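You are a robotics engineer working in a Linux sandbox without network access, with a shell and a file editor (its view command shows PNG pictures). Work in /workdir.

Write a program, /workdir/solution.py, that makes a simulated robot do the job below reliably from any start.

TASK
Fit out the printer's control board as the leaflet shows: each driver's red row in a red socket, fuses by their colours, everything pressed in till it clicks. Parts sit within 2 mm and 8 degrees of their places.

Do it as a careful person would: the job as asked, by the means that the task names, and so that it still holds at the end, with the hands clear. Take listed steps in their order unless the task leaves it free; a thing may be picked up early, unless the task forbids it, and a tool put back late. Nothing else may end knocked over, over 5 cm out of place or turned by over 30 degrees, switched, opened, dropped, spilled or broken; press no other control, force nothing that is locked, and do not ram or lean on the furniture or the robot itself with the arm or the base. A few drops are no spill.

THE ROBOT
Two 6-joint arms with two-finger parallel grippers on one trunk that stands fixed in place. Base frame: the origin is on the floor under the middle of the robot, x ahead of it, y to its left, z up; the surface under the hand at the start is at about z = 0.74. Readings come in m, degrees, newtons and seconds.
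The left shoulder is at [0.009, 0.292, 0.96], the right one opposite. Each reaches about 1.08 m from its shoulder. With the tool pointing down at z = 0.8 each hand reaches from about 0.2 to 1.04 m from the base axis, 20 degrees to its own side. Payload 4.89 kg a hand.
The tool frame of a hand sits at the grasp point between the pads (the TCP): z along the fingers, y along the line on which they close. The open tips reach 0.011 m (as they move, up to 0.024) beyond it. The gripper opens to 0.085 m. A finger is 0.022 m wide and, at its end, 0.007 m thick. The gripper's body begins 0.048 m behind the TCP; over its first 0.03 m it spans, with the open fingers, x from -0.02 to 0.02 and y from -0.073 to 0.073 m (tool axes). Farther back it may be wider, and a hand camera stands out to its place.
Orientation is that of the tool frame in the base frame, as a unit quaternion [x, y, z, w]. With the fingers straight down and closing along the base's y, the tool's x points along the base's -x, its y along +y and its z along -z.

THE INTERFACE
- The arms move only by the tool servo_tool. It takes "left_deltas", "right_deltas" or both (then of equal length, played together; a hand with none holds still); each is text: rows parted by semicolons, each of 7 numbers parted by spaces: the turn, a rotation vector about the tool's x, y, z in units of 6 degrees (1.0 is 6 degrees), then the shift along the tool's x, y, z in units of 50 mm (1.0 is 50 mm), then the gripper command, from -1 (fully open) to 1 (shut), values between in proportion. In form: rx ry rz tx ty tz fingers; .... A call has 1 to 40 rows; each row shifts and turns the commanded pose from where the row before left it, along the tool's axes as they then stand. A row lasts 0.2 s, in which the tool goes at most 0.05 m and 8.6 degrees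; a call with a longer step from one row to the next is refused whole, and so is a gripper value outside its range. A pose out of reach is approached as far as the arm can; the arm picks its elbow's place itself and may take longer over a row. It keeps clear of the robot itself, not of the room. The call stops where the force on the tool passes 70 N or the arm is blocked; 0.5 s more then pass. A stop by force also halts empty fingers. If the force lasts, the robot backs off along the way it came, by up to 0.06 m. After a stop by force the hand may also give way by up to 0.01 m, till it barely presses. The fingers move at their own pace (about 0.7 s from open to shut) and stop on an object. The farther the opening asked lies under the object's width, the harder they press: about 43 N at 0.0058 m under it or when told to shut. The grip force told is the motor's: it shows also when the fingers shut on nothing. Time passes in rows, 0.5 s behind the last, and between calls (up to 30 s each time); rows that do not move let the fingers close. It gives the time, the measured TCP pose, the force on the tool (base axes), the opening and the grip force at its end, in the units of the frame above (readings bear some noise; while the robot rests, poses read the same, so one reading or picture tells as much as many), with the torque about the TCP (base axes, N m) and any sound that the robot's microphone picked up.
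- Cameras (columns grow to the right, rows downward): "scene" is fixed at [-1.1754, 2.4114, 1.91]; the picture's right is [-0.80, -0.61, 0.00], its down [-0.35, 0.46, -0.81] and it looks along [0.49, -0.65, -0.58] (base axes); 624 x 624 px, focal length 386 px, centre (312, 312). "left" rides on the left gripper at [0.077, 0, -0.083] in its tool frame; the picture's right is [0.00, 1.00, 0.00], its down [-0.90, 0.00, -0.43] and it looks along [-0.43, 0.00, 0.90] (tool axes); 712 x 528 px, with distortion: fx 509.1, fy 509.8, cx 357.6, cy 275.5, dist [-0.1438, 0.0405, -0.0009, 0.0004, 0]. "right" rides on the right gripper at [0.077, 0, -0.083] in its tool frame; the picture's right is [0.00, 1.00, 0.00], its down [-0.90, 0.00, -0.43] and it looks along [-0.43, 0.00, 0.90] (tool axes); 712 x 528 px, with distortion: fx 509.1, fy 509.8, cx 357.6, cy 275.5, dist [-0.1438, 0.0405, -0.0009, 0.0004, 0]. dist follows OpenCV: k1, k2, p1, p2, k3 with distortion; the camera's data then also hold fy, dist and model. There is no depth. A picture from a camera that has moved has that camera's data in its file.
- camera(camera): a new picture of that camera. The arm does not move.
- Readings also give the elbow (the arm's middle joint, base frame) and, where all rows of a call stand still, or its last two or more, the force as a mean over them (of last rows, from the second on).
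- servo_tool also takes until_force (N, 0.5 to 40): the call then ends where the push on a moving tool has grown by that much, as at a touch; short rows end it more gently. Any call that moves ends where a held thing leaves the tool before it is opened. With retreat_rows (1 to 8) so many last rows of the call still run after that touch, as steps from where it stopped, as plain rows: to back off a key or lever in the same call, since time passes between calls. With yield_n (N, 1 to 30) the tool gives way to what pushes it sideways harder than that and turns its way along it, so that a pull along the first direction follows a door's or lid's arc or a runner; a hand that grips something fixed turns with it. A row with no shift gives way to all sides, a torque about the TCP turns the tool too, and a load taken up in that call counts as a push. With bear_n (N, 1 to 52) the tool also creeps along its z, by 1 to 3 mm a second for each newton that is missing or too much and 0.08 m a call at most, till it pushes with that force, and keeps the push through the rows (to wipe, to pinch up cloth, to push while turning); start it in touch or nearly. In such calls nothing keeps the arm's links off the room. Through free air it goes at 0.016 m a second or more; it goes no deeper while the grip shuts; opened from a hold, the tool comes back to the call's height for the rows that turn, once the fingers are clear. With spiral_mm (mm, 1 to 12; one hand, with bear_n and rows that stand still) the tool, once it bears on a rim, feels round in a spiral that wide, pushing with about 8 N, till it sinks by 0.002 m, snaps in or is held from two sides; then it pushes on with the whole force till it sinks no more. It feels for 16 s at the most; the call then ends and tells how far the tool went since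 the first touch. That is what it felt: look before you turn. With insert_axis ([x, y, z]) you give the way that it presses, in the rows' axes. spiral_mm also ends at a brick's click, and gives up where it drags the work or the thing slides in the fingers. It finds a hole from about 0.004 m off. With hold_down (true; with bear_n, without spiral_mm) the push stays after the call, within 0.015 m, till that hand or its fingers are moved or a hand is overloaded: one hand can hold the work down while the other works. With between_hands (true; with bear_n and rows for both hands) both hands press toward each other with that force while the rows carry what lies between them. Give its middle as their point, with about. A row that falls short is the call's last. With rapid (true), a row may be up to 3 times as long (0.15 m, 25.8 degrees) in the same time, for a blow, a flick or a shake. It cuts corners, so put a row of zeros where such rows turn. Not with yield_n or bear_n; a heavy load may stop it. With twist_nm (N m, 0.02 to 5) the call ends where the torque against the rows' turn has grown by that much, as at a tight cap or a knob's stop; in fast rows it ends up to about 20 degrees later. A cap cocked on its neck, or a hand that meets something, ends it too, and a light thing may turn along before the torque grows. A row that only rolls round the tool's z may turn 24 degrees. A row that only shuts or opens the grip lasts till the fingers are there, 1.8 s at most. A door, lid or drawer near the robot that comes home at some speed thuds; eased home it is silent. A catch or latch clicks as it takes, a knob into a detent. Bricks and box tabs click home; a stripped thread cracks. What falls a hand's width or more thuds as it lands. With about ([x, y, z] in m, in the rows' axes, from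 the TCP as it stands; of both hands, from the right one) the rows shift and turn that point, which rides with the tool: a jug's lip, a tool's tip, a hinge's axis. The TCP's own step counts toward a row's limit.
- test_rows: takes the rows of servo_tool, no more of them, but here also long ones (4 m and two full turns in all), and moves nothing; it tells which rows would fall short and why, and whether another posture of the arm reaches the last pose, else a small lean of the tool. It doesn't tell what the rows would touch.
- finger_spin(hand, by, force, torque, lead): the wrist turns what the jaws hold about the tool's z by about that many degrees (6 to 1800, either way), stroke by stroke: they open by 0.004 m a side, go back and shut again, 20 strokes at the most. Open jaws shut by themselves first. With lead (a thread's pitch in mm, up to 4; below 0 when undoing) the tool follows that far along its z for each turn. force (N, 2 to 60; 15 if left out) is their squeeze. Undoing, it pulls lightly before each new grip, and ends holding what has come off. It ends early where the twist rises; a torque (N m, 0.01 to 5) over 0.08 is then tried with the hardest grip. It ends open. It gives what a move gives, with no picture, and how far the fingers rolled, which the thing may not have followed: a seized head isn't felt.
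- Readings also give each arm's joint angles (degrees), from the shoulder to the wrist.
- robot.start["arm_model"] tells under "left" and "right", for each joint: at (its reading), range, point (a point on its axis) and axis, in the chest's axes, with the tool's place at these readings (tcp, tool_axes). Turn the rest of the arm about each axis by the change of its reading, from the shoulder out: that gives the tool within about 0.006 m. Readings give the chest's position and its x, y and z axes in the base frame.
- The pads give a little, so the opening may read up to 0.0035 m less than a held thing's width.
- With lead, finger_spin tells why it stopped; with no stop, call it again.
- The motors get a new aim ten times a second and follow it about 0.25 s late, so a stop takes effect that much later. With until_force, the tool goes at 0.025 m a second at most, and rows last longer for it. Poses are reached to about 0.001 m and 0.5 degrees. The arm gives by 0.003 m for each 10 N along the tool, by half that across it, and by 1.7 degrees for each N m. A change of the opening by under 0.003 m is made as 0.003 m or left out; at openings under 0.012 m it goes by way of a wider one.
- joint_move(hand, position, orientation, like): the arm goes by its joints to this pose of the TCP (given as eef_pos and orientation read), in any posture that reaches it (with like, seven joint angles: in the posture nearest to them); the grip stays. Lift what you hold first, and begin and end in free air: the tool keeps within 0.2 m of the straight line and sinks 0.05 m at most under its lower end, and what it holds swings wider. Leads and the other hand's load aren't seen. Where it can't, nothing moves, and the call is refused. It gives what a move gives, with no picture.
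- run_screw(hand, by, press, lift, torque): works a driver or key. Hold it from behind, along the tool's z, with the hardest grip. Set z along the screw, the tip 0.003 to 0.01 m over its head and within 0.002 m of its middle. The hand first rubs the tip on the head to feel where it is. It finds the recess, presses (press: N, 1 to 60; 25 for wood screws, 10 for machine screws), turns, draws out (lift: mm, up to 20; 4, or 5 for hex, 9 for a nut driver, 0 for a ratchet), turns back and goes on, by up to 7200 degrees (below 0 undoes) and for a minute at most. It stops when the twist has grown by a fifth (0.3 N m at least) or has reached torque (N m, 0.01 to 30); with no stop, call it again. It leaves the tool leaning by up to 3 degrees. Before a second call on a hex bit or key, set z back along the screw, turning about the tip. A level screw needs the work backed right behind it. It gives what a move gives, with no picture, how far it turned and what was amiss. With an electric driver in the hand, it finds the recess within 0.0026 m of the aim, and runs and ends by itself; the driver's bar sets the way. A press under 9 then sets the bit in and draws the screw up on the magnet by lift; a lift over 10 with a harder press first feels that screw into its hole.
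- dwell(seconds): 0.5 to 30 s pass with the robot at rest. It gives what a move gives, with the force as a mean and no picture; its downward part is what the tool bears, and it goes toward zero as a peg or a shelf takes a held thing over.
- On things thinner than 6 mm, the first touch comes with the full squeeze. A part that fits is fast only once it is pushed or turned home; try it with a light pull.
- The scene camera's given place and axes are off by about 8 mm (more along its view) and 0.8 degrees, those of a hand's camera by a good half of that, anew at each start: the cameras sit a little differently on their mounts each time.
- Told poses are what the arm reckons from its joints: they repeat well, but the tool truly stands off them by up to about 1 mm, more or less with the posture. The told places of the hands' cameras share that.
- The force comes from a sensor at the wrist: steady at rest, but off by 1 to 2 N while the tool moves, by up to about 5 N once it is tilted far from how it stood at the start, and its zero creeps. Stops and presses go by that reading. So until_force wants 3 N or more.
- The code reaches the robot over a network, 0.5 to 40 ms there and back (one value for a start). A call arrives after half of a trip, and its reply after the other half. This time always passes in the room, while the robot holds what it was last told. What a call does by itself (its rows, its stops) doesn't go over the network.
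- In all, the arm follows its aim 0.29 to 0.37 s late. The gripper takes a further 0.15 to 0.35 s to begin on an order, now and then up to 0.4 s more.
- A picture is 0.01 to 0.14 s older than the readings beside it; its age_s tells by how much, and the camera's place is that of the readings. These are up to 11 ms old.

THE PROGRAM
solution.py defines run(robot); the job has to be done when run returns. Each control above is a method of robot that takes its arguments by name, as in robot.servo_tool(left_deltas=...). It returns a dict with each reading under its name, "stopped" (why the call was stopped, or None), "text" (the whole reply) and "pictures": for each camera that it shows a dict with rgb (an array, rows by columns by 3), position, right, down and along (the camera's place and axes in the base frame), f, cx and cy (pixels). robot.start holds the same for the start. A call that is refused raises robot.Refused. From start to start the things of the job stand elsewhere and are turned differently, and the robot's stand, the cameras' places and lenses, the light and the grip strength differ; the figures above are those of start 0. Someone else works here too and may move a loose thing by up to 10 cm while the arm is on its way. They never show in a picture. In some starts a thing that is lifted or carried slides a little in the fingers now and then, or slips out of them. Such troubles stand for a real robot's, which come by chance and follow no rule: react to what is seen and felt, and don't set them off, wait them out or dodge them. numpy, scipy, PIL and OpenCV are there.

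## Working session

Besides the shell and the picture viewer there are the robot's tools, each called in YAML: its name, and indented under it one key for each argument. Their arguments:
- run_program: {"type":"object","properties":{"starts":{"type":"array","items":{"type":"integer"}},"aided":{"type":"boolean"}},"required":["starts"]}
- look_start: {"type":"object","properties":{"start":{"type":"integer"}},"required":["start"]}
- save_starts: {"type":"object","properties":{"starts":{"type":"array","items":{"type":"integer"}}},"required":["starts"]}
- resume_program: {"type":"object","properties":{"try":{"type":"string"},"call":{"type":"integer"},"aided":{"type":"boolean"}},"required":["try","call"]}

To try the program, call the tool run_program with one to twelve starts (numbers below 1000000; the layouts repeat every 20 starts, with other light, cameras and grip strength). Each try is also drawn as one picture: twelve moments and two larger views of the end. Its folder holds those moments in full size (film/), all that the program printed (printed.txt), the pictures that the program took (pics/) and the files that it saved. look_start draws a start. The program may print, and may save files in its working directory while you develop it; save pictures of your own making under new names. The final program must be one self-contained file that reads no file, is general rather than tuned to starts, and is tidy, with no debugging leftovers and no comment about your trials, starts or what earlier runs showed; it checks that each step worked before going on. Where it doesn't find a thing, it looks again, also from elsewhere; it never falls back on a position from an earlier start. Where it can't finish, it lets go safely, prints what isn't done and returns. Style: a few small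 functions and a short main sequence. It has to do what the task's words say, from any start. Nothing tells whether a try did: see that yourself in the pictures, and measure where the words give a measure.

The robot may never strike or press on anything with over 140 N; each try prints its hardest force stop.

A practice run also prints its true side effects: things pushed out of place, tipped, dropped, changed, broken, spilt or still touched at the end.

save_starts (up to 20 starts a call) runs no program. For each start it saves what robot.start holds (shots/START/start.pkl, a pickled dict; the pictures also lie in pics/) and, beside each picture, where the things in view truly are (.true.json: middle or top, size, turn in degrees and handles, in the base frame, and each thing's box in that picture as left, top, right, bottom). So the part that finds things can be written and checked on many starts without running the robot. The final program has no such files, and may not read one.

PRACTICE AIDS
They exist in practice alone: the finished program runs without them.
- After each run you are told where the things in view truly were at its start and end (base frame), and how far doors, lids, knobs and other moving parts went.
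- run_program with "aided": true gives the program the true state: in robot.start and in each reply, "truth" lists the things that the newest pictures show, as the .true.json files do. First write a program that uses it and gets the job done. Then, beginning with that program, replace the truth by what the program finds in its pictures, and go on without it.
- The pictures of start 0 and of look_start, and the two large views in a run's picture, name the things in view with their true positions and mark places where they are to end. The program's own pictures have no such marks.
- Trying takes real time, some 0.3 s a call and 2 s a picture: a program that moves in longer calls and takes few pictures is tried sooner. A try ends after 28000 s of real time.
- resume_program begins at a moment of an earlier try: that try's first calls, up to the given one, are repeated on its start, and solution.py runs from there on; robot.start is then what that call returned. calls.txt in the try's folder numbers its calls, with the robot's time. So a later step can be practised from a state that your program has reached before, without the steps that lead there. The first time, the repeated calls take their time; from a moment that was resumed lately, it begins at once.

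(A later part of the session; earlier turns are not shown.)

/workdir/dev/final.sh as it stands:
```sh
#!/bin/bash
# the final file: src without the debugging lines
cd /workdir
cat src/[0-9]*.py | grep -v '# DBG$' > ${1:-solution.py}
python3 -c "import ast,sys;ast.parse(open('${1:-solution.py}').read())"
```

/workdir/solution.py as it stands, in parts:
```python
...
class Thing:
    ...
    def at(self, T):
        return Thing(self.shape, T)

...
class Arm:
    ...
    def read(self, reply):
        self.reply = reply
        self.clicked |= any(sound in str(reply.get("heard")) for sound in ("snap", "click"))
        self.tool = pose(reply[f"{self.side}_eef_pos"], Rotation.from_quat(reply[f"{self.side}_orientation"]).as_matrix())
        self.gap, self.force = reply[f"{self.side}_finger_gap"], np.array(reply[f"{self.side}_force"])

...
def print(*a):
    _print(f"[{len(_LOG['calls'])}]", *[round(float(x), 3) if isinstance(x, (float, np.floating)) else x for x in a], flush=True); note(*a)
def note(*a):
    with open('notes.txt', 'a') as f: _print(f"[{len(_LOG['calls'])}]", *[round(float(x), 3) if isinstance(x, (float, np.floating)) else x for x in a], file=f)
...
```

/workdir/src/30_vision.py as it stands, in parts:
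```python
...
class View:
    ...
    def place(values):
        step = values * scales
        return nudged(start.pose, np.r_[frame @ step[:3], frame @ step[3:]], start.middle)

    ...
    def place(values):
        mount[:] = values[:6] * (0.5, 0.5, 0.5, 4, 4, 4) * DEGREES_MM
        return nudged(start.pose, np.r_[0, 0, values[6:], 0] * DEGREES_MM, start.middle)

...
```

```bash
cd /workdir; sed -n 981,1340p /tmp/final.py
```

```text
    def scene(self, without=None):
        return [thing for thing in (self.board, self.rack, *self.loose) if thing and thing is not without]

    def lift(self, points, floor):
        """How far the points must rise to clear that height and the leaflet. Beyond the table's edge they may be lower."""
        if not self.table:
            return floor - points[:, 2].min()
        floor = floor - 4 * np.maximum(self.table.overhang(points) - 0.01, 0)
        return np.maximum(floor - points[:, 2], self.table.under_leaflet(points) + 0.01).max()

    def raised(self, T):
        """The pose at travelling height. An empty hand passes over everything, a part just clear of what is below."""
        arm = self.arm
        if not arm.held:
            return shifted(T, max(self.lift(np.r_[hand_at(T, 0.03).corners, arm.bulk(T)], SAFE_Z), 0) * Z)
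        hand, part = apply(T, hand_at(T, arm.gap).shape.cloud), apply(T @ arm.held.pose, arm.held.shape.cloud)
        points = np.r_[hand, part, arm.bulk(T)]
        return shifted(T, self.lift(points, self.table.relief(*self.scene())[self.table.cell(points)] + 0.01) * Z)

    def route(self, *stops):
        """Poses by way of the stops, each high enough for its neighbours too."""
        stops, step = [self.raised(T) for T in stops], 0.015 if self.arm.held else 0.028
        path = stops[:1] + [self.raised(T) for A, B in zip(stops, stops[1:]) for T in self.arm.between(A, B, step)]
        heights = maximum_filter1d([T[2, 3] for T in path], 3)
        return [shifted(T, (z - T[2, 3]) * Z) for T, z in zip(path, heights)] + stops[-1:]

    def routes(self, start, end):
        """Ways between two poses, best first. A tilted hand is righted on the spot, and parts go round the board."""
        arm, A, B = self.arm, righted(start), righted(end)
        found, way = [self.route(start, A, B, end)], arm.between(A, B, 0.01)
        for corner in apply(self.board.pose, np.array(list(product((-0.15, 0.15), (-0.105, 0.105), (0,))))):
            if arm.held and -self.table.overhang(corner[None])[0] > 0.05:
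                before, after = (np.linalg.norm(corner - T[:3, 3]) for T in (A, B))
                via = pose(corner, way[int(len(way) * before / (before + after))][:3, :3])
                found.append(self.route(start, A, via, B, end))
        yield from sorted(found, key=lambda path: sum((T[2, 3] - TABLE_Z) ** 2 for T in path))
        yield self.route(start, end)
        ahead = bearing((start + end)[:3, 3] / 2 - arm.base)
        yield self.route(start, pose([*(arm.base + 0.7 * heading(ahead))[:2], SAFE_Z + 0.04], turn(Z, ahead) @ DOWN), end)

    def travel(self, T):
        """Go up, and across to above the pose."""
        arm = self.arm
        for path in self.routes(arm.aim, T):
            if all(arm.reaches(P, 0) for P in path):
                break
        path = [P for A, B in zip([arm.aim] + path, path) for P in arm.between(A, B, 0.02 if arm.held else 0.03)]
        if not arm.play(path):
            raise Trouble(f"the way was blocked: {arm.reply['stopped']}")

    def look_from(self, target, options):
        """A view from the cheapest of the (cost, pose) options that the hand can take, if possible a clear one."""
        arm, around = self.arm, target + 0.012 * np.array([X, -X, Y, -Y])

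        def hidden(T):
            eye = apply(T, arm.lens[:3, 3])
            return target[2] < TABLE_Z + 0.03 and self.board.cast(eye, unit(around - eye))[1].any()

        for _, T in sorted(options, key=lambda option: option[0] + 100 * hidden(option[1])):
            if arm.reaches(T, 0.01) and self.lift(np.r_[hand_at(T, 0.085).corners, arm.bulk(T)], TABLE_Z) < -0.01:
                arm.opening = 0.085
                self.travel(T)
                return arm.look()
        raise Trouble("there is no view of the place")

    def look_at(self, target, away, earlier=(), lengthwise=np.zeros(3)):
        """A view of the target from about that far away: from above, or else unlike the earlier views."""
        arm, options = self.arm, []
        for yaw, pitch in product(range(0, 360, 15), range(-20, 51, 10)):
            R = turn(Z, yaw) @ turn(Y, pitch) @ DOWN
            line = R @ arm.lens[:3, :3] @ unit([0, -0.1, 1])
            T = pose(target - away * line - R @ arm.lens[:3, 3], R)
            T = shifted(T, line * distance(T, self.raised(T)) / line[2])
            news = [2 * min(angle(line, target - view.camera[:3, 3]), 35) + 0.4 * min(swivel(T, view.tool), 90)
                    for view in earlier]
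            crosswise = 30 * abs(heading(yaw) @ lengthwise)
            options.append((angle(line, -Z) + 0.15 * swivel(T, arm.aim) + crosswise - min(news, default=0), T))
        return self.look_from(target, options)

    def look_beside(self, view, target, sides):
        """A view from beside that one. The hand does not turn between them, so the arm errs alike."""
        places = view.tool[:3, 3] + view.range(target) * np.array([*sides, 0.3 * Y, -0.3 * Y]) @ view.camera[:3, :3].T
        return self.look_from(target, [(rank, pose(place, self.arm.aim[:3, :3])) for rank, place in enumerate(places)])

    def look_twice(self, target, away):
        view = self.look_at(target, away)
        return [view, self.look_beside(view, target, (0.45 * X, -0.45 * X))]


def choose_arm(robot, seats):
    """Look for the board with both hands. The nearer arm is to work, and the other makes room."""
    arms = [Arm(robot, side) for side in ("left", "right")]
    ahead = (arms[0].tool + arms[1].tool)[:3, 3] / 2 + 0.28 * X
    for aside, arm in product((0, -0.3, 0.3), arms):
        place = arm.aim[:3, 3]
        arm.move(pose(place, turn(Z, bearing(ahead + aside * Y - place)) @ turn(Y, -20) @ DOWN))
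        if board := find_board(arm.look(), BOARD):
            worker, idle = sorted(arms, key=lambda arm: np.linalg.norm(arm.base - board.middle))
            outward = 25 * np.sign(idle.base[1])
            idle.move(pose(idle.base + 0.45 * heading(outward) + 0.16 * Z, turn(Z, outward) @ DOWN))
            return Bench(worker, board, seats)
    raise Trouble("the board is not to be seen")


def calibrate(bench):
    """Correct the camera's mount so that four views from different sides agree about the board."""
    tried, sightings = [], []
    for _ in range(12):
        tried.append(bench.look_at(bench.board.pose[:3, 3], 0.25, tried))
        if board := find_board(tried[-1], BOARD):
            bench.board = board
            sightings.insert(0, (tried[-1], inverse(tried[-1].camera) @ board.pose))
            for others in combinations(sightings[1:], 3):
                if board := agree([sightings[0], *others]):
                    bench.board = board
                    return
    raise Trouble("the board does not show clearly")


def survey(bench, aside=0.0, deeper=0.0):
    """Map the table, and find the rack and the loose parts."""
    places = [(0.1, side) for side in (0.27, 0, -0.27)] + [(0.31 + deeper, side) for side in (-0.27, 0, 0.27)]
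    views = [bench.look_at(apply(bench.table.pose, np.array([depth, side + aside, 0])), 0.33) for depth, side in places]
    table = bench.table = Table(views, bench.board)
    scene = [bench.board, table.leaflet]
    bench.loose, bench.hints = find_parts(views, table, scene, [seat.part for seat in bench.seats])
    table.map_clutter(views, scene + bench.loose)
    bench.rack = find_rack(views, table, scene + bench.loose)


def find_table(bench):
    """Look along the robot's side of the board for the table's front edge."""
    centre = np.r_[bench.board.middle[:2], TABLE_Z]
    ahead, left = heading(bearing(centre)), heading(bearing(centre) + 90)
    views = [bench.look_at(centre - 0.2 * ahead + side * left, 0.36) for side in (0.15, -0.15)]
    bench.table = Table(views, bench.board)


def locate_board(bench):
    """Find the board anew: it may have been moved."""
    for away, aside in ((0.3, 0), (0.42, 0), (0.42, 0.15), (0.42, -0.15)):
        view = bench.look_at(bench.board.middle + aside * bench.table.pose[:3, 1], away)
        if board := find_board(view, bench.board.shape):
            bench.board = board
            break
    refit_board(bench, bench.look_twice(bench.board.pose[:3, 3], 0.25))


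def refit_board(bench, views):
    """Fit the board to the views. The arm errs a little in each, so each is then shifted to agree with that board."""
    board = fit(views, levelled(bench.board), (0.05, 0.05, 2, 3, 3, 0.3))
    for view in views:
        seen = fit([view], board, (0.1, 0.1, 0.3, 1.5, 1.5, 0.7), reaches=(5, 3, 2))
        view.told = board.pose @ inverse(seen.pose) @ view.told
    if edge_support(views, board) < 0.38:
        raise Trouble("the board is not where it was")
    bench.board = board


def view_board(bench):
    """Three views of the whole board, to which it is fitted."""
    centre = bench.board.pose[:3, 3]
    first = bench.look_at(centre, 0.23, lengthwise=bench.board.pose[:3, 0])
    views = [first] + [bench.look_beside(first, centre, (side * X, side * Y)) for side in (0.31, -0.31)]
    refit_board(bench, views)
    return views


def watch_board(bench, views):
    """Keep these views of the board as it is now, to tell later what has fallen on it."""
    bench.watched = bench.board, views


def find_strays(bench, part):
    """Add the parts of that kind that have come to lie on the board since it was last watched."""
    earlier_board, earlier = bench.watched
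    views = [bench.look_from(bench.board.pose[:3, 3], [(0, view.tool)]) for view in earlier]
    refit_board(bench, views)
    board = bench.board
    for view, then in zip(views, earlier):
        view.changed = changes(view, board, then, earlier_board)
    eye = views[0].camera[:3, 3]
    fitted = np.reshape([seated(board, seat)[0].middle for seat in SEATS if seat not in bench.seats], (-1, 3))
    for spot in spots(views[0], part, board.pose[2, 3] + 0.012):
        jutting = part is FAN_MOUNT and board.clearance(spot[None] - 0.02 * Z, 1) < part.radius / 2
        if jutting or board.cast(eye, unit([spot - eye]))[1].any():
            _, thing = askew(views, part, spot, [board])
            if thing and apart(thing.middle, bench.loose) and (cdist(fitted, [thing.middle]) > 8 * MM).all():
                bench.loose.insert(0, thing)


# ---------------------------------------------------------------- planning

ROLLS = pose(), pose(rotation=turn(Z, 180))


@dataclass
class Carry:
    """One way to carry a part: the tool's pose in the part's frame, the width held, and where the part goes."""
    cost: float
    grip: np.ndarray = None
    width: float = 0.0
    goal: Thing = None
    play: float = 7 * MM

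    @property
    def opening(self):
        return max(self.width + self.play, 13 * MM)


def both_ways(carry):
    return [replace(carry, grip=carry.grip @ roll) for roll in ROLLS]


def approach(tool):
    """The steepest way up along the pads."""
    return unit(Z - tool[:3, 1] * tool[2, 1])


def grips(thing, goal, seating):
    """The carries by the part's handles whose fingertips keep off what it rests on now and at the goal."""
    ups, found = [thing.pose[2, :3], goal.pose[2, :3]], []
    for rank, (closing, height, width, lowest) in enumerate(thing.shape.handles):
        if seating and lowest is None or np.abs(ups @ closing).max() > 0.45:
            continue
        centre, width = height * MM * Z, width * MM
        floors = [(up, (thing.shape.corners @ up).min() + 1.2 * MM) for up in ups]
        floors += [(Z, (lowest + 2 * (not seating)) * MM)] if lowest else []
        tips = np.array(list(product((-0.011, 0.011), (-width / 2 - 0.011, width / 2 + 0.011), (0,))))
        for degrees in range(-24, 25, 3) if seating else range(-78, 79, 3):
            along = turn(closing, degrees) @ unit(closing * (closing @ ups[1]) - ups[1])
            tilt = angle(along, -ups[0])
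            if tilt > 79:
                continue
            frame, tip = axes(along, np.cross(closing, along)), centre + 7 * MM * along
            for up, level in floors * 4:
                away = up - closing * (closing @ up)
                tip = tip + away / (away @ up) * max(level - ((tip + tips @ frame.T) @ up).min(), 0)
            x, _, z = (centre - tip) @ frame / MM
            on_pad = min(11 - abs(x), -z, 5)
            leaning = (tilt / 45) ** 2 + (degrees / (14 if seating else 45)) ** 2
            cost = 0.5 * rank + 3 * closing[2] + leaning + 0.4 * (5 - on_pad)
            if on_pad > 0.3:
                found += both_ways(Carry(cost, pose(tip - fingertip(width) * along, frame), width, goal))
    return found


def pinches(thing, goal):
    """The carries that get a part out of a tight place by whatever of it the pads can squeeze."""
    part, up, found = thing.shape, thing.pose[2, :3], []
    closings = [*np.eye(3)[np.abs(up) < 0.65], *(heading(yaw) @ thing.pose[:3, :3] for yaw in range(0, 180, 15))]
    for closing, lean, aside, depth in product(closings, range(-60, 61, 20), range(-15, 16, 5), range(7, -9, -3)):
        along = turn(closing, lean) @ unit(closing * (closing @ up) - up)
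        frame = axes(along, np.cross(closing, along))
        tip = part.middle + frame @ (aside, 0, depth) * MM
        points = (np.r_[part.corners, part.outline[0]] - tip) @ frame / MM
        bite = np.minimum(11 - np.abs(points[:, 0]), -points[:, 2])
        across = points[bite > 0, 1]
        low, high = across.min(initial=0), across.max(initial=0)
        touched = [points[(bite > 0.7) & (np.abs(points[:, 1] - side) < 0.4)][:, ::2] for side in (low, high)]
        if high - low > 4 and all(map(len, touched)):
            skew = cdist(*touched).min() / (high - low)
            cost = (lean / 30) ** 2 + (aside / 7) ** 2 + 0.3 * (7 - depth) + 10 * skew + 15 * (1 - np.abs(closing).max())
            grip = pose(tip + frame[:, 1] * (low + high) / 2 * MM - fingertip((high - low) * MM) * along, frame)
            for play, more in ((7, 0), (3.5, 2)):
                found += both_ways(Carry(cost + more, grip, (high - low) * MM, goal, play * MM))
    return found


def hindrance(bench, tool, gap, scene):
    """A cost for having the hand there: infinite if it cannot be, 0 with plenty of room."""
    arm, hand = bench.arm, hand_at(tool, gap)
    if not (arm.reaches(tool) and arm.reaches(bench.raised(tool), 0)):
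        return np.inf
    bulk = arm.bulk(tool)
    points = np.r_[hand.points, bulk]
    if (bench.table.clearance(points) < 0.7 * MM or hand.room(scene, MM) < 0.7 * MM
            or bench.board.clearance(bulk, 0.01) < 0.01):
        return np.inf
    tight = 1 - hand.at(shifted(tool, 4 * MM * Z)).room(scene, 5 * MM) / (5 * MM)
    on_plate = 1 - hand.room([Thing(RACK, shifted(bench.rack.pose, 2 * MM * Z))], 2 * MM) / (2 * MM) if bench.rack else 0
    failed = sum(distance(tool, T) < 0.03 and swivel(tool, T @ roll) < 25 for T, roll in product(bench.failures, ROLLS))
    return (6 * tight ** 2 + 6 * bench.table.cluttered(points) + 15 * on_plate + 2 * (not arm.reaches(tool, 15 * MM))
            + 100 * max(bench.lift(points, TABLE_Z), 0) + 5 * failed)


def best_carry(bench, thing, carries, scene, limit):
    """The cheapest of the carries, with what hinders it at both ends, if that costs less than the limit."""
    best = Carry(limit)
    for carry in sorted(carries, key=lambda carry: carry.cost):
        for end in (thing, carry.goal):
            tool = end.pose @ carry.grip
            if carry.cost < best.cost:
                carry.cost += hindrance(bench, tool, carry.opening, scene)
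            hands = (hand_at(shifted(tool, back * MM * approach(tool)), carry.opening) for back in (0, 5, 10, 20))
            if carry.cost < best.cost and any(hand.room([end, *scene], MM) < 0.7 * MM for hand in hands):
                carry.cost = np.inf
        best = min(best, carry, key=lambda carry: carry.cost)
    return best if best.goal else Carry(np.inf)


def find_station(bench, scene):
    """A pose on the table near its edge, with free room around, where the hand can come in nearly level."""
    table, options, best = bench.table, [], (np.inf, None)
    level = pose((-0.016, 0, 0.02), turn(Y, -77) @ DOWN)
    for side, yaw, depth in product(np.arange(*table.ends, 0.015), range(-30, 31, 10), (68, 60, 52)):
        station = table.pose @ pose((depth * MM, side, 0), turn(Z, yaw))
        room = min(thing.clearance(station[None, :3, 3], 0.07) for thing in scene)
        if room > 0.025 and bench.arm.reaches(station @ level, 0.01):
            options.append((40 * (0.07 - room) + abs(yaw) / 30 + 5 * abs(side) + (68 - depth) / 10, station))
    for cost, station in sorted(options, key=lambda option: option[0]):
        if cost < best[0]:
            tools = [shifted(station @ level, slack * table.pose[:3, 0]) for slack in (0, 2 * MM)]
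            cost += max(hindrance(bench, tool, 0.03, scene) for tool in tools)
            best = min(best, (cost, station), key=lambda option: option[0])
    if best[1] is None:
        raise Trouble("there is no free place near the table's edge")
    return best[1]


def seated(board, seat):
    """The seat's part in each way that it may sit on the board."""
    thing = Thing(seat.part, board.pose @ pose(np.array(seat.place) * MM))
    return [thing] if seat.part.keyed else [thing, thing.reversed]


def plan(bench, thing, seat, regrasp=5):
    """The next carry on the cheapest way to the seat, by way of up to two stops, and whether it is the last."""
    scene = bench.scene(thing)

    def onward(start, ends, best, ways=grips):
        for rest_of_way, end in sorted(ends, key=lambda pair: pair[0]):
            if rest_of_way < best.cost:
                carry = best_carry(bench, start, ways(start, end, rest_of_way == 0), scene, best.cost - rest_of_way)
                best = min(best, replace(carry, cost=carry.cost + rest_of_way), key=lambda carry: carry.cost)
        return best

    ends = seats = [(0, goal) for goal in seated(bench.board, seat)]
    best = onward(thing, seats, Carry(np.inf))
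    if best.cost > 2 * regrasp and thing.shape is not FAN_MOUNT:
        station = find_station(bench, scene)
        places = [station @ pose(rotation=turn(Z, yaw)) for yaw in range(0, 360, 90)]
        stops = [thing.at(place @ rest) for rest in thing.shape.rests for place in places]
        for _ in range(2):
            ends = [(onward(stop, ends, Carry(best.cost - regrasp)), stop) for stop in stops]
            ends = [(carry.cost + regrasp, stop) for carry, stop in ends if carry.goal]
            best = onward(thing, ends, best)
        foot = np.r_[thing.middle[:2], thing.corners[:, 2].min() - MM]
        if np.linalg.norm(station[:3, 3] - foot) > 0.03:
            anyhow = [(6 * regrasp, thing.at(place @ shifted(thing.pose, -foot))) for place in places]
            best = onward(thing, anyhow, best, lambda start, end, _: pinches(start, end))
    if not best.goal:
        raise Trouble("there is no way to take hold of it")
    return best, any(best.goal is goal for _, goal in seats)


# ---------------------------------------------------------------- handling

def grounded(thing):
```

```bash
cd /workdir; sed -n 1341,1690p /tmp/final.py
```

```text
    return thing.at(shifted(thing.pose, (TABLE_Z - thing.corners[:, 2].min()) * Z))


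def inspect(bench, thing):
    """The loose part on the table as two close views show it, or None."""
    views, part = bench.look_twice(thing.middle, 0.2), thing.shape
    bench.loose = [other for other in bench.loose if other is not thing]
    scene = [bench.board, *bench.loose]
    near = [spot for spot in spots(views[0], part, thing.middle[2]) if np.linalg.norm(spot - thing.middle) < 0.04]
    spot = min(near, key=lambda spot: np.linalg.norm(spot - thing.middle), default=thing.middle)
    score, seen = settle(views, resting(views[0], part, spot, scene), (0.3, 0.3, 15, 4, 4, 1.5), scene, (5, 3, 2))
    if seen and grounded(seen).room(bench.loose, MM):
        seen = grounded(seen)
    if near and score < 0.7:
        score, seen = max((score + 0.2, seen), askew(views, part, spot, scene), key=lambda pair: pair[0])
    if seen:
        seen = max(seen, grounded(seen), key=lambda thing: thing.middle[2])
        bench.loose.insert(0, seen)
    else:
        bench.failures.append(pose(thing.middle))
    return seen


def lower(arm, target, force=4, way=Z):
    """Go down to the target, at last slowly and along that way, till something is touched. Tells the height left."""
    far, near = (shifted(target, min(gap * MM, (arm.aim - target)[2, 3]) * way) for gap in (20, 8))
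    path = arm.between(arm.aim, far, 5 * MM) + arm.between(far, near, 5 * MM) + arm.between(near, target, MM)
    arm.play(path, until_force=force)
    return (arm.tool - target)[2, 3]


def rise(bench):
    """Go straight up to the travelling height, slowly at first."""
    arm = bench.arm
    clear = shifted(arm.aim, 0.012 * Z)
    arm.play(arm.between(arm.aim, clear, 4 * MM) + arm.between(clear, bench.raised(clear), 0.015))


def take(bench, thing, carry):
    """Close the fingers on the part and lift it. For a thin one they first go down till they touch the table."""
    arm, tool = bench.arm, thing.pose @ carry.grip
    arm.opening = carry.opening
    bench.travel(shifted(tool, 0.02 * approach(tool)))
    bench.failures.append(tool)
    idle, deeper = arm.force, 3.5 * MM * (thing.corners[:, 2].max() < TABLE_Z + 7 * MM)
    if lower(arm, shifted(tool, -deeper * approach(tool)), way=approach(tool)) > 3.5 * MM + deeper:
        raise Trouble("the fingers met something above it")
    arm.jaws(0)
    if arm.gap > carry.width + 2.5 * MM:
        let_go(bench, carry.opening)
        raise Trouble("what the fingers hold is too wide")
    bench.loose.remove(thing)
    miss = (inverse(arm.tool) @ tool)[:3, 3] * (1, 0, 1)
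    arm.held, bench.way_back = thing.at(shifted(inverse(carry.grip), miss)), replace(carry, goal=thing)
    arm.check_grip()
    start = arm.aim
    arm.move(shifted(start, 6 * MM * Z), 3 * MM)
    if (idle - arm.force)[2] > 4:
        arm.move(start, 3 * MM)
        let_go(bench, carry.opening)
        raise Trouble("it does not come free")
    rise(bench)
    bench.failures.pop()


def let_go(bench, opening):
    bench.arm.held = None
    bench.arm.jaws(opening)
    rise(bench)


def set_down(bench, carry, leeway=12 * MM):
    """Put the held part down at the carry's goal, if it gets within the leeway of it."""
    tool = carry.goal.pose @ inverse(bench.arm.held.pose)
    bench.travel(tool)
    if lower(bench.arm, shifted(tool, -3 * MM * Z)) > leeway:
        raise Trouble("something is in the way on the table")
    let_go(bench, carry.opening)
    bench.loose.insert(0, carry.goal)


def slid(view, held, scene, frame):
    """The held part, moved if the picture clearly shows that it has slid or pivoted between the pads."""
    def score(thing):
        return likeness([view], thing, scene) + 0.1 * (thing is held) - swivel(thing.pose, held.pose) / 50

    guesses = [held.at(nudged(held.pose, np.r_[np.radians(pivot) * frame[:, 1], shift * MM * frame[:, 0]], held.middle))
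               for pivot in range(-20, 21, 5) for shift in np.arange(-6, 6.1, 1.5)]
    guesses.sort(key=lambda guess: swivel(guess.pose, held.pose) * 5 - colour_support([view], guess, scene))
    guesses = [held.at(shifted(held.pose, side * MM * frame[:, 1])) for side in (-1, 0, 1)] + guesses[:12]
    fits = [fit([view], guess, (0.2, 0.3, 0.3, 1.5, 0.6, 0.1), scene, (5, 3, 2), frame) for guess in guesses]
    return max([held] + fits, key=score)


def sight(bench, carry):
    """Correct the held part's pose in the fingers, and the board's pose, from a new picture.

    One picture tells little about the part's distance, so that stays as it was.
    """
    view, board = bench.arm.look(), levelled(bench.board)
    gripped = bench.arm.held.at(view.tool @ bench.arm.held.pose)
    line = axes(gripped.middle - view.camera[:3, 3], view.tool[:3, 0])
    held = fit([view], gripped, (0.2, 0.2, 0.3, 0.5, 0.3, 0.1), [board], frame=line)
    if edge_support([view], held, [board]) < 0.55:
        held = slid(view, held, [board], line)
    board = fit([view], board, (0.1, 0.1, 0.5, 1.5, 1.5, 0.7), [held])
    if edge_support([view], board, [held]) < 0.3:
        raise Trouble("the board is not where it was")
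    bench.arm.held, bench.board = held.at(inverse(view.tool) @ held.pose), board
    if edge_support([view], held, [board]) < 0.22 or swivel(bench.arm.held.pose, inverse(carry.grip)) > 12:
        raise Trouble("it has shifted in the fingers")
    if held.shape.keyed and likeness([view], held.reversed, [board]) > likeness([view], held, [board]) + 0.02:
        raise Trouble("it is the wrong way round")


def steer(arm, target, tolerance):
    """Hop till the held part stands right over its place: the arm ignores steps under a millimetre."""
    aim, corners = target, arm.held.corners
    for _ in range(6):
        arm.play(arm.between(arm.aim, shifted(aim, 3 * MM * Z), 4 * MM) + [aim])
        error = np.linalg.norm((apply(target, corners) - apply(arm.tool, corners))[:, :2], axis=1).max()
        if error < tolerance:
            break
        aim = nudged(arm.aim, 0.7 * step_to(target, arm.tool, target[:3, 3]), target[:3, 3])


def feel(arm, above, tolerance):
    """Bring the held part straight down from that pose till it touches."""
    steer(arm, above, tolerance)
    lower(arm, shifted(arm.aim, -12 * MM * Z), 5)


def correct_distance(arm, height):
    """The held part stands on a rim that it seemed to be this high above: correct that along the line of sight."""
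    line = arm.held.middle - arm.lens[:3, 3]
    if abs(height) < 4.5 * MM:
        arm.held = arm.held.at(shifted(arm.held.pose, -height * line / (line @ arm.tool[2, :3])))


def press(arm, mouth=np.inf):
    """Push down ever harder till it clicks, slips aside, or won't get below the mouth's height. Tells if it clicked.

    The bending arm would push sideways too, so it gives way to that.
    """
    start, idle = arm.tool, arm.force
    with suppress(Trouble):
        for force in (8, 16, 24, 32, 40, 46, 52, 52):
            arm.bear(force, (arm.force - idle) * 0.25 * MM)
            aside = np.linalg.norm((arm.tool - start)[:2, 3])
            if arm.clicked or aside > 3 * MM or force >= 24 and arm.tool[2, 3] > mouth:
                break
        if arm.clicked:
            arm.bear(max(force, 16))
        arm.bear(2, (arm.tool - arm.aim)[:3, 3])
    return arm.clicked


def press_on_top(bench, thing):
    """Press a part that sticks in its socket with the shut fingers, till it clicks."""
    arm, top = bench.arm, apply(thing.pose, thing.shape.high[:, 2].max() * Z)
    frames = [turn(Z, yaw) @ turn(Y, -lean) @ DOWN for lean in (0, 8, 16, 24) for yaw in range(0, 360, 15)]
    tool = min((pose(top - fingertip(0) * frame[:, 2], frame) for frame in frames),
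               key=lambda tool: angle(tool[:3, 2], -Z) + hindrance(bench, shifted(tool, 2 * MM * Z), 0, [bench.board]))
    arm.jaws(0)
    bench.travel(tool)
    bench.failures.append(pose(thing.middle))
    arm.clicked = False
    lower(arm, shifted(tool, -3 * MM * Z))
    if not press(arm):
        raise Trouble("it does not click")
    rise(bench)


def insert(bench, seat, carry):
    """Lead the held part into its seat and press it till it clicks. Gives the part.

    A touch on the rim first tells how far down the part hangs. One that sticks is left there, not pulled out.
    """
    arm, home = bench.arm, inverse(bench.board.pose) @ carry.goal.pose

    def over(height, aside=(0, 0, 0)):
        shift = bench.board.pose[:3, :3] @ (aside + (seat.depth + height) * Z) * MM
        return shifted(bench.board.pose @ home, shift) @ inverse(arm.held.pose)

    def height():
        return (arm.tool - over(0))[2, 3]

    bench.travel(over(0))
    sight(bench, carry)
    lower(arm, over(9))
    for attempt, aside in enumerate((0 * X, 0 * X, 0.8 * X, -0.8 * X, 0.8 * Y, -0.8 * Y)):
        sight(bench, carry)
        feel(arm, over(3.5, seat.rim), 0.9 * MM)
        correct_distance(arm, max(height(), 0) if attempt else height())
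        arm.move(over(9), 4 * MM)
        sight(bench, carry)
        arm.clicked, mouth = False, over(-1)[2, 3]
        feel(arm, over(3.5, aside), 0.45 * MM)
        if height() > MM:
            correct_distance(arm, height())
        elif press(arm, mouth) or arm.tool[2, 3] < mouth or not arm.held:
            let_go(bench, carry.opening)
            if not arm.clicked:
                raise Trouble("it has not clicked")
            return carry.goal
        arm.move(over(9), 4 * MM)
    raise Trouble("it does not go in")


def with_part(board, thing):
    """The board with a seated part as a piece of it."""
    ranges = apply(inverse(board.pose) @ thing.pose, np.stack([thing.shape.low, thing.shape.high], 1)) / MM
    return Thing(Shape(board.shape.boxes + [(box[0], *new.T) for box, new in zip(thing.shape.boxes, ranges)]), board.pose)


# ---------------------------------------------------------------- the job

def empty_hand(bench):
    """Lift the hand, and put what it holds back where it was taken from."""
    rise(bench)
    if bench.arm.held:
        set_down(bench, bench.way_back, np.inf)


def take_stock(bench, part, mishaps):
    """Look everything over again, each time from a little elsewhere."""
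    empty_hand(bench)
    locate_board(bench)
    survey(bench, 0.06 * (mishaps % 3 - 1), 0.06 * (mishaps > 1))
    if bench.watched and np.abs(bench.watched[0].corners - bench.board.corners).max() < 0.015:
        find_strays(bench, part)
    else:
        bench.watched = None


def troubles(bench, thing):
    return sum(np.linalg.norm(T[:3, 3] - thing.middle) < 0.03 for T in bench.failures)


def next_thing(bench, part):
    """A loose part of that kind: one that has fallen on the board, else an easy one that lies in the way.

    Where more are seen than there can be, those that have given trouble are doubted.
    """
    def fallen(thing):
        return thing.middle[2] > bench.board.pose[2, 3]

    def rank(thing):
        depth = apply(inverse(bench.table.pose), thing.middle)[0]
        return troubles(bench, thing) - fallen(thing) * (1.5 if too_many else 100), max(depth, 0.08)

    things = [thing for thing in bench.loose if thing.shape is part]
    too_many = len(things) > sum(seat.part is part for seat in bench.seats)
    things.sort(key=rank)
    hints = [hint for hint in bench.hints if hint.shape is part and not troubles(bench, hint)]
    for thing in things[:1] + (hints[:4] if all(troubles(bench, thing) for thing in things) else []):
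        if seen := thing if fallen(thing) else inspect(bench, thing):
            return seen
    raise Trouble("it is not to be seen")


def nearest_way(bench, seat, thing):
    return min(seated(bench.board, seat), key=lambda goal: swivel(goal.pose, thing.pose))


def advance(bench, seat):
    """Take a part one step nearer to the seat. Gives the part once it is home."""
    thing = next_thing(bench, seat.part)
    offset = inverse(nearest_way(bench, seat, thing).pose) @ thing.pose
    in_socket = (np.hypot(*offset[:2, 3]) < 1.6 * MM and offset[2, 3] < (seat.depth + 1) * MM
                 and swivel(offset, pose()) < 9)
    if in_socket and troubles(bench, thing) < 2:
        press_on_top(bench, thing)
    elif not in_socket or offset[2, 3] > 0.7 * MM:
        carry, last = plan(bench, thing, seat)
        take(bench, thing, carry)
        return insert(bench, seat, carry) if last else set_down(bench, carry)
    bench.loose.remove(thing)
    return thing


def confirm(bench, seat, thing):
    """Count the clicked part as a piece of the board from now on, unless new pictures show its seat empty."""
    bare, thing = bench.board, nearest_way(bench, seat, thing)
    bench.board = with_part(bare, thing)
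    try:
        views = view_board(bench)
    except Trouble:
        bench.watched = None
        return
    thing, bare = thing.at(bench.board.pose @ inverse(bare.pose) @ thing.pose), bare.at(bench.board.pose)
    seen = fit(views, thing, (1, 1, 1, 0.5, 0.5, 2), [bare], (4, 3, 2))
    if likeness(views, seen, [bare]) < 0.33:
        bench.board = bare
        raise Trouble("it is not in its seat")
    watch_board(bench, views)


def fit_part(bench, seat):
    """Bring a part to the seat, step by step, and take stock anew after each mishap."""
    mishaps, stale, bench.failures = 0, False, []
    for _ in range(30):
        try:
            if stale:
                take_stock(bench, seat.part, mishaps)
                stale = False
            if not bench.watched:
                watch_board(bench, view_board(bench))
            if thing := advance(bench, seat):
                return confirm(bench, seat, thing)
        except Trouble as trouble:
            print(f"{seat.part.name}: {trouble}")
            mishaps, stale = mishaps + 1, True
            if mishaps == 9:
                break
    raise Trouble(f"the {seat.part.name} could not be fitted")


def insist(step, *arguments):
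    """Do a step, in up to three attempts."""
    for _ in range(2):
        with suppress(Trouble):
            return step(*arguments)
    return step(*arguments)


def fit_all(bench):
    """Fill the seats in their order. However that ends, the hand ends empty and clear."""
    try:
        while bench.seats:
            fit_part(bench, bench.seats[0])
            bench.seats.pop(0)
    finally:
        insist(empty_hand, bench)


def run(robot):
    seats = list(SEATS)
    try:
        bench = choose_arm(robot, seats)
        for step in (find_table, calibrate, survey):
            insist(step, bench)
        fit_all(bench)
        print("All parts have clicked into their seats.")
    except Exception as trouble:
        print(f"Stopped: {trouble}. Not fitted: {', '.join(seat.part.name for seat in seats)}.")
```

```bash
cd /workdir; grep -n "DBG" src/* | cut -c1-150; tail -8 src/30_vision.py; head -3 src/35_table.py; for f in src/*; do echo $f; tail -c 30 $f | od -c | tail -3 | head -2; done | head -40
```

```text
src/30_vision.py:263:        note("board", board.middle * 1e3, bearing(board.pose[:3, 0]), np.array([(edge_support([view], b), colour_support([view], 
src/30_vision.py:280:    note("fingers", (seen.middle - tips.middle) @ view.tool[:3, :3] * 1e3, edge_support([bare], seen))  # DBG
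src/30_vision.py:303:    note("misses", np.abs(found.fun).max())  # DBG
src/30_vision.py:310:    note("calibrated", board.middle * 1e3, bearing(board.pose[:3, 0]), np.degrees(mount[:3]), mount[3:] * 1e3, np.array([edge_sup
src/35_table.py:47:        note("leaflet", score, foot[:2, 3] * 1e3, bearing(foot[:3, 0]))  # DBG
src/35_table.py:123:    note("rack", show(rack), np.array([edge_support(views, r, scene) for r in racks]))  # DBG
src/35_table.py:188:            note("part" if thing in things else "hint", score, show(thing))  # DBG
src/40_arm.py:91:            if "leant" in self.reply["text"]: print("LEANT", [l for l in self.reply["text"].splitlines() if "leant" in l])  # DBG
src/50_bench.py:148:    keep("scene", *bench.scene(), table={k: v for k, v in vars(table).items() if k not in ('leaflet', 'cells')})  # DBG
src/50_bench.py:172:    note("refit", (board.middle - bench.board.middle) * 1e3, edge_support(views, board))  # DBG
src/50_bench.py:176:    note("aligned", edge_support(views, board))  # DBG
src/50_bench.py:194:    keep("watch", bench.board, ns=[v.n for v in views])  # DBG
src/50_bench.py:205:    keep("strays", board, ns=[v.n for v in views], earlier=[v.n for v in earlier])  # DBG
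src/50_bench.py:212:            note("stray", spot * 1e3, _, thing and show(thing))  # DBG
src/70_act.py:15:    if seen: note("raw", score, show(seen))  # DBG
src/70_act.py:25:    note("inspect", score, seen and show(seen), seen and (seen.middle - thing.middle) * 1e3); keep("inspect", seen, score=score)  # D
src/70_act.py:34:    note("lower", (arm.tool - target)[:3, 3] * 1e3, arm.force, arm.reply["stopped"] and arm.reply["stopped"][:80])  # DBG
src/70_act.py:55:    note("closed", arm.gap * 1e3, carry.width * 1e3, arm.force, (arm.tool - tool)[:3, 3] * 1e3, arm.reply[arm.side + '_finger_force']
src/70_act.py:65:    note("load", idle - arm.force)  # DBG
src/70_act.py:113:        before = held  # DBG
src/70_act.py:115:        if held is not before: note("has slid", (held.middle - gripped.middle) @ line * 1e3, swivel(held.pose, gripped.pose), np.arr
src/70_act.py:117:    note("sight held", (held.middle - gripped.middle) @ view.tool[:3, :3] * 1e3, Rotation.from_matrix(held.pose[:3, :3] @ gripped.po
src/70_act.py:133:        note("steer", error * 1e3, step_to(target, arm.tool, target[:3, 3]) * [57.3, 57.3, 57.3, 1e3, 1e3, 1e3])  # DBG
src/70_act.py:161:            note("press", force, arm.tool[:3, 3] * 1e3, arm.force, arm.reply.get("heard"), (arm.aim - arm.tool)[:2, 3] * 1e3, (arm.t
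src/70_act.py:201:    def state(tag):  # DBG
src/70_act.py:202:        d = inverse(bench.board.pose @ home) @ arm.tool @ arm.held.pose  # DBG
src/70_act.py:203:        tr = [t for t in arm.reply.get('truth', []) if np.linalg.norm(np.array(t['centre']) - apply(bench.board.pose @ home, seat.pa
src/70_act.py:204:        note(tag, (d[:3, 3] * 1e3 - seat.depth * Z) * (np.sign(home[0, 0]), np.sign(home[0, 0]), 1), Rotation.from_matrix(d[:3, :3])
src/70_act.py:211:        state("rim")  # DBG
src/70_act.py:217:        state("touch")  # DBG
src/70_act.py:221:            arm.held and state("pressed")  # DBG
src/90_main.py:57:    note('offset', offset[:3, 3] * 1e3, swivel(offset, pose())) if thing.middle[2] > 0.78 else 0  # DBG
src/90_main.py:62:        note('plan', carry.cost, carry.width * 1e3, angle((thing.pose @ carry.grip)[:3, 2], -Z), angle((carry.goal.pose @ carry.grip
src/90_main.py:80:    note("confirm", likeness(views, seen, [bare]), (seen.middle - thing.middle) @ bench.board.pose[:3, :3] * 1e3)  # DBG
src/90_main.py:95:            checkpoint(bench, seat)  # DBG
    if np.abs(found.fun).max() > 4.5:
        mount[:] = 0
        return None
    place(found.x)
    fingers = np.median([between_fingers(view) for view, _ in sightings], axis=0, keepdims=True)
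    board = start.at(place(least_squares(misses, found.x, args=[fingers]).x))
    note("calibrated", board.middle * 1e3, bearing(board.pose[:3, 0]), np.degrees(mount[:3]), mount[3:] * 1e3, np.array([edge_support([v], board) for v, _ in sightings]))  # DBG
    return board
# ---------------------------------------------------------------- the table

class Table:
src/00_head.py
0000000   p       t   h   a   t       d   i   d       n   o   t       w
0000020   o   r   k       o   u   t   .   "   "   "  \n  \n  \n
src/10_geom.py
0000000       b       i   n       p   a   i   r   s   )   ,       d   e
0000020   f   a   u   l   t   =   m   o   s   t   )  \n  \n  \n
src/20_models.py
0000000   d   (   g   a   p       /       M   M       *       2   )    
0000020   /       4   )   ,       t   o   o   l   )  \n  \n  \n
src/30_vision.py
0000000   g   s   ]   )   )           #       D   B   G  \n            
0000020       r   e   t   u   r   n       b   o   a   r   d  \n
src/35_table.py
0000000   B   G  \n                   r   e   t   u   r   n       t   h
0000020   i   n   g   s   ,       h   i   n   t   s  \n  \n  \n
src/40_arm.py
0000000   l   e   n   s   ,       s   e   l   f   .   m   o   u   n   t
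0000020   ,       s   e   l   f   .   g   a   p   )  \n  \n  \n
src/50_bench.py
0000000   e   n   c   h   .   l   o   o   s   e   .   i   n   s   e   r
0000020   t   (   0   ,       t   h   i   n   g   )  \n  \n  \n
src/60_plan.py
0000000       g   o   a   l       f   o   r       _   ,       g   o   a
0000020   l       i   n       s   e   a   t   s   )  \n  \n  \n
src/70_act.py
0000000   x   e   s   ,       r   a   n   g   e   s   )   ]   )   ,    
0000020   b   o   a   r   d   .   p   o   s   e   )  \n  \n  \n
src/90_main.py
0000000   t   .   n   a   m   e       f   o   r       s   e   a   t    
0000020   i   n       s   e   a   t   s   )   }   .   "   )  \n
```

```bash
cd /workdir; python3 - <<'P'
s=open('src/30_vision.py').read()
a=s.index("    board = start.at(place(least_squares(misses, found.x, args=[fingers]).x))")
s=s[:a]+'''    note("calibrated", place(least_squares(misses, found.x, args=[fingers]).x)[:3, 3] * 1e3, np.degrees(mount[:3]), mount[3:] * 1e3)  # DBG
    return start.at(place(least_squares(misses, found.x, args=[fingers]).x))


'''
open('src/30_vision.py','w').write(s)
P
dev/final.sh; python3 -m pyflakes solution.py 2>&1 | head; awk 'length>125' solution.py | wc -l; awk '{ if (length>m) m=length } END {print m}' solution.py; grep -n "note(\|keep(\|DBG\|truth" solution.py; python3 - <<'P'
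import ast,re,collections
s=open('/workdir/solution.py').read()
t=ast.parse(s)
names=[n.name for n in ast.walk(t) if isinstance(n,(ast.FunctionDef,ast.ClassDef))]
for n in t.body:
    if isinstance(n,ast.Assign):
        for x in ast.walk(n.targets[0]):
            if isinstance(x,ast.Name): names.append(x.id)
    if isinstance(n,(ast.Import,ast.ImportFrom)):
        names+=[a.asname or a.name for a in n.names]
print([n for n in names if len(re.findall(r'\b'+n+r'\b',s))<2])
P
cp -r src bak/src_046; cp solution.py bak/final_046.py; md5sum solution.py
```

```text
python3.13: No module named pyflakes
0
123
['run']
a2d9dd65ead5d8427cd1e4c1d2616183  solution.py
```

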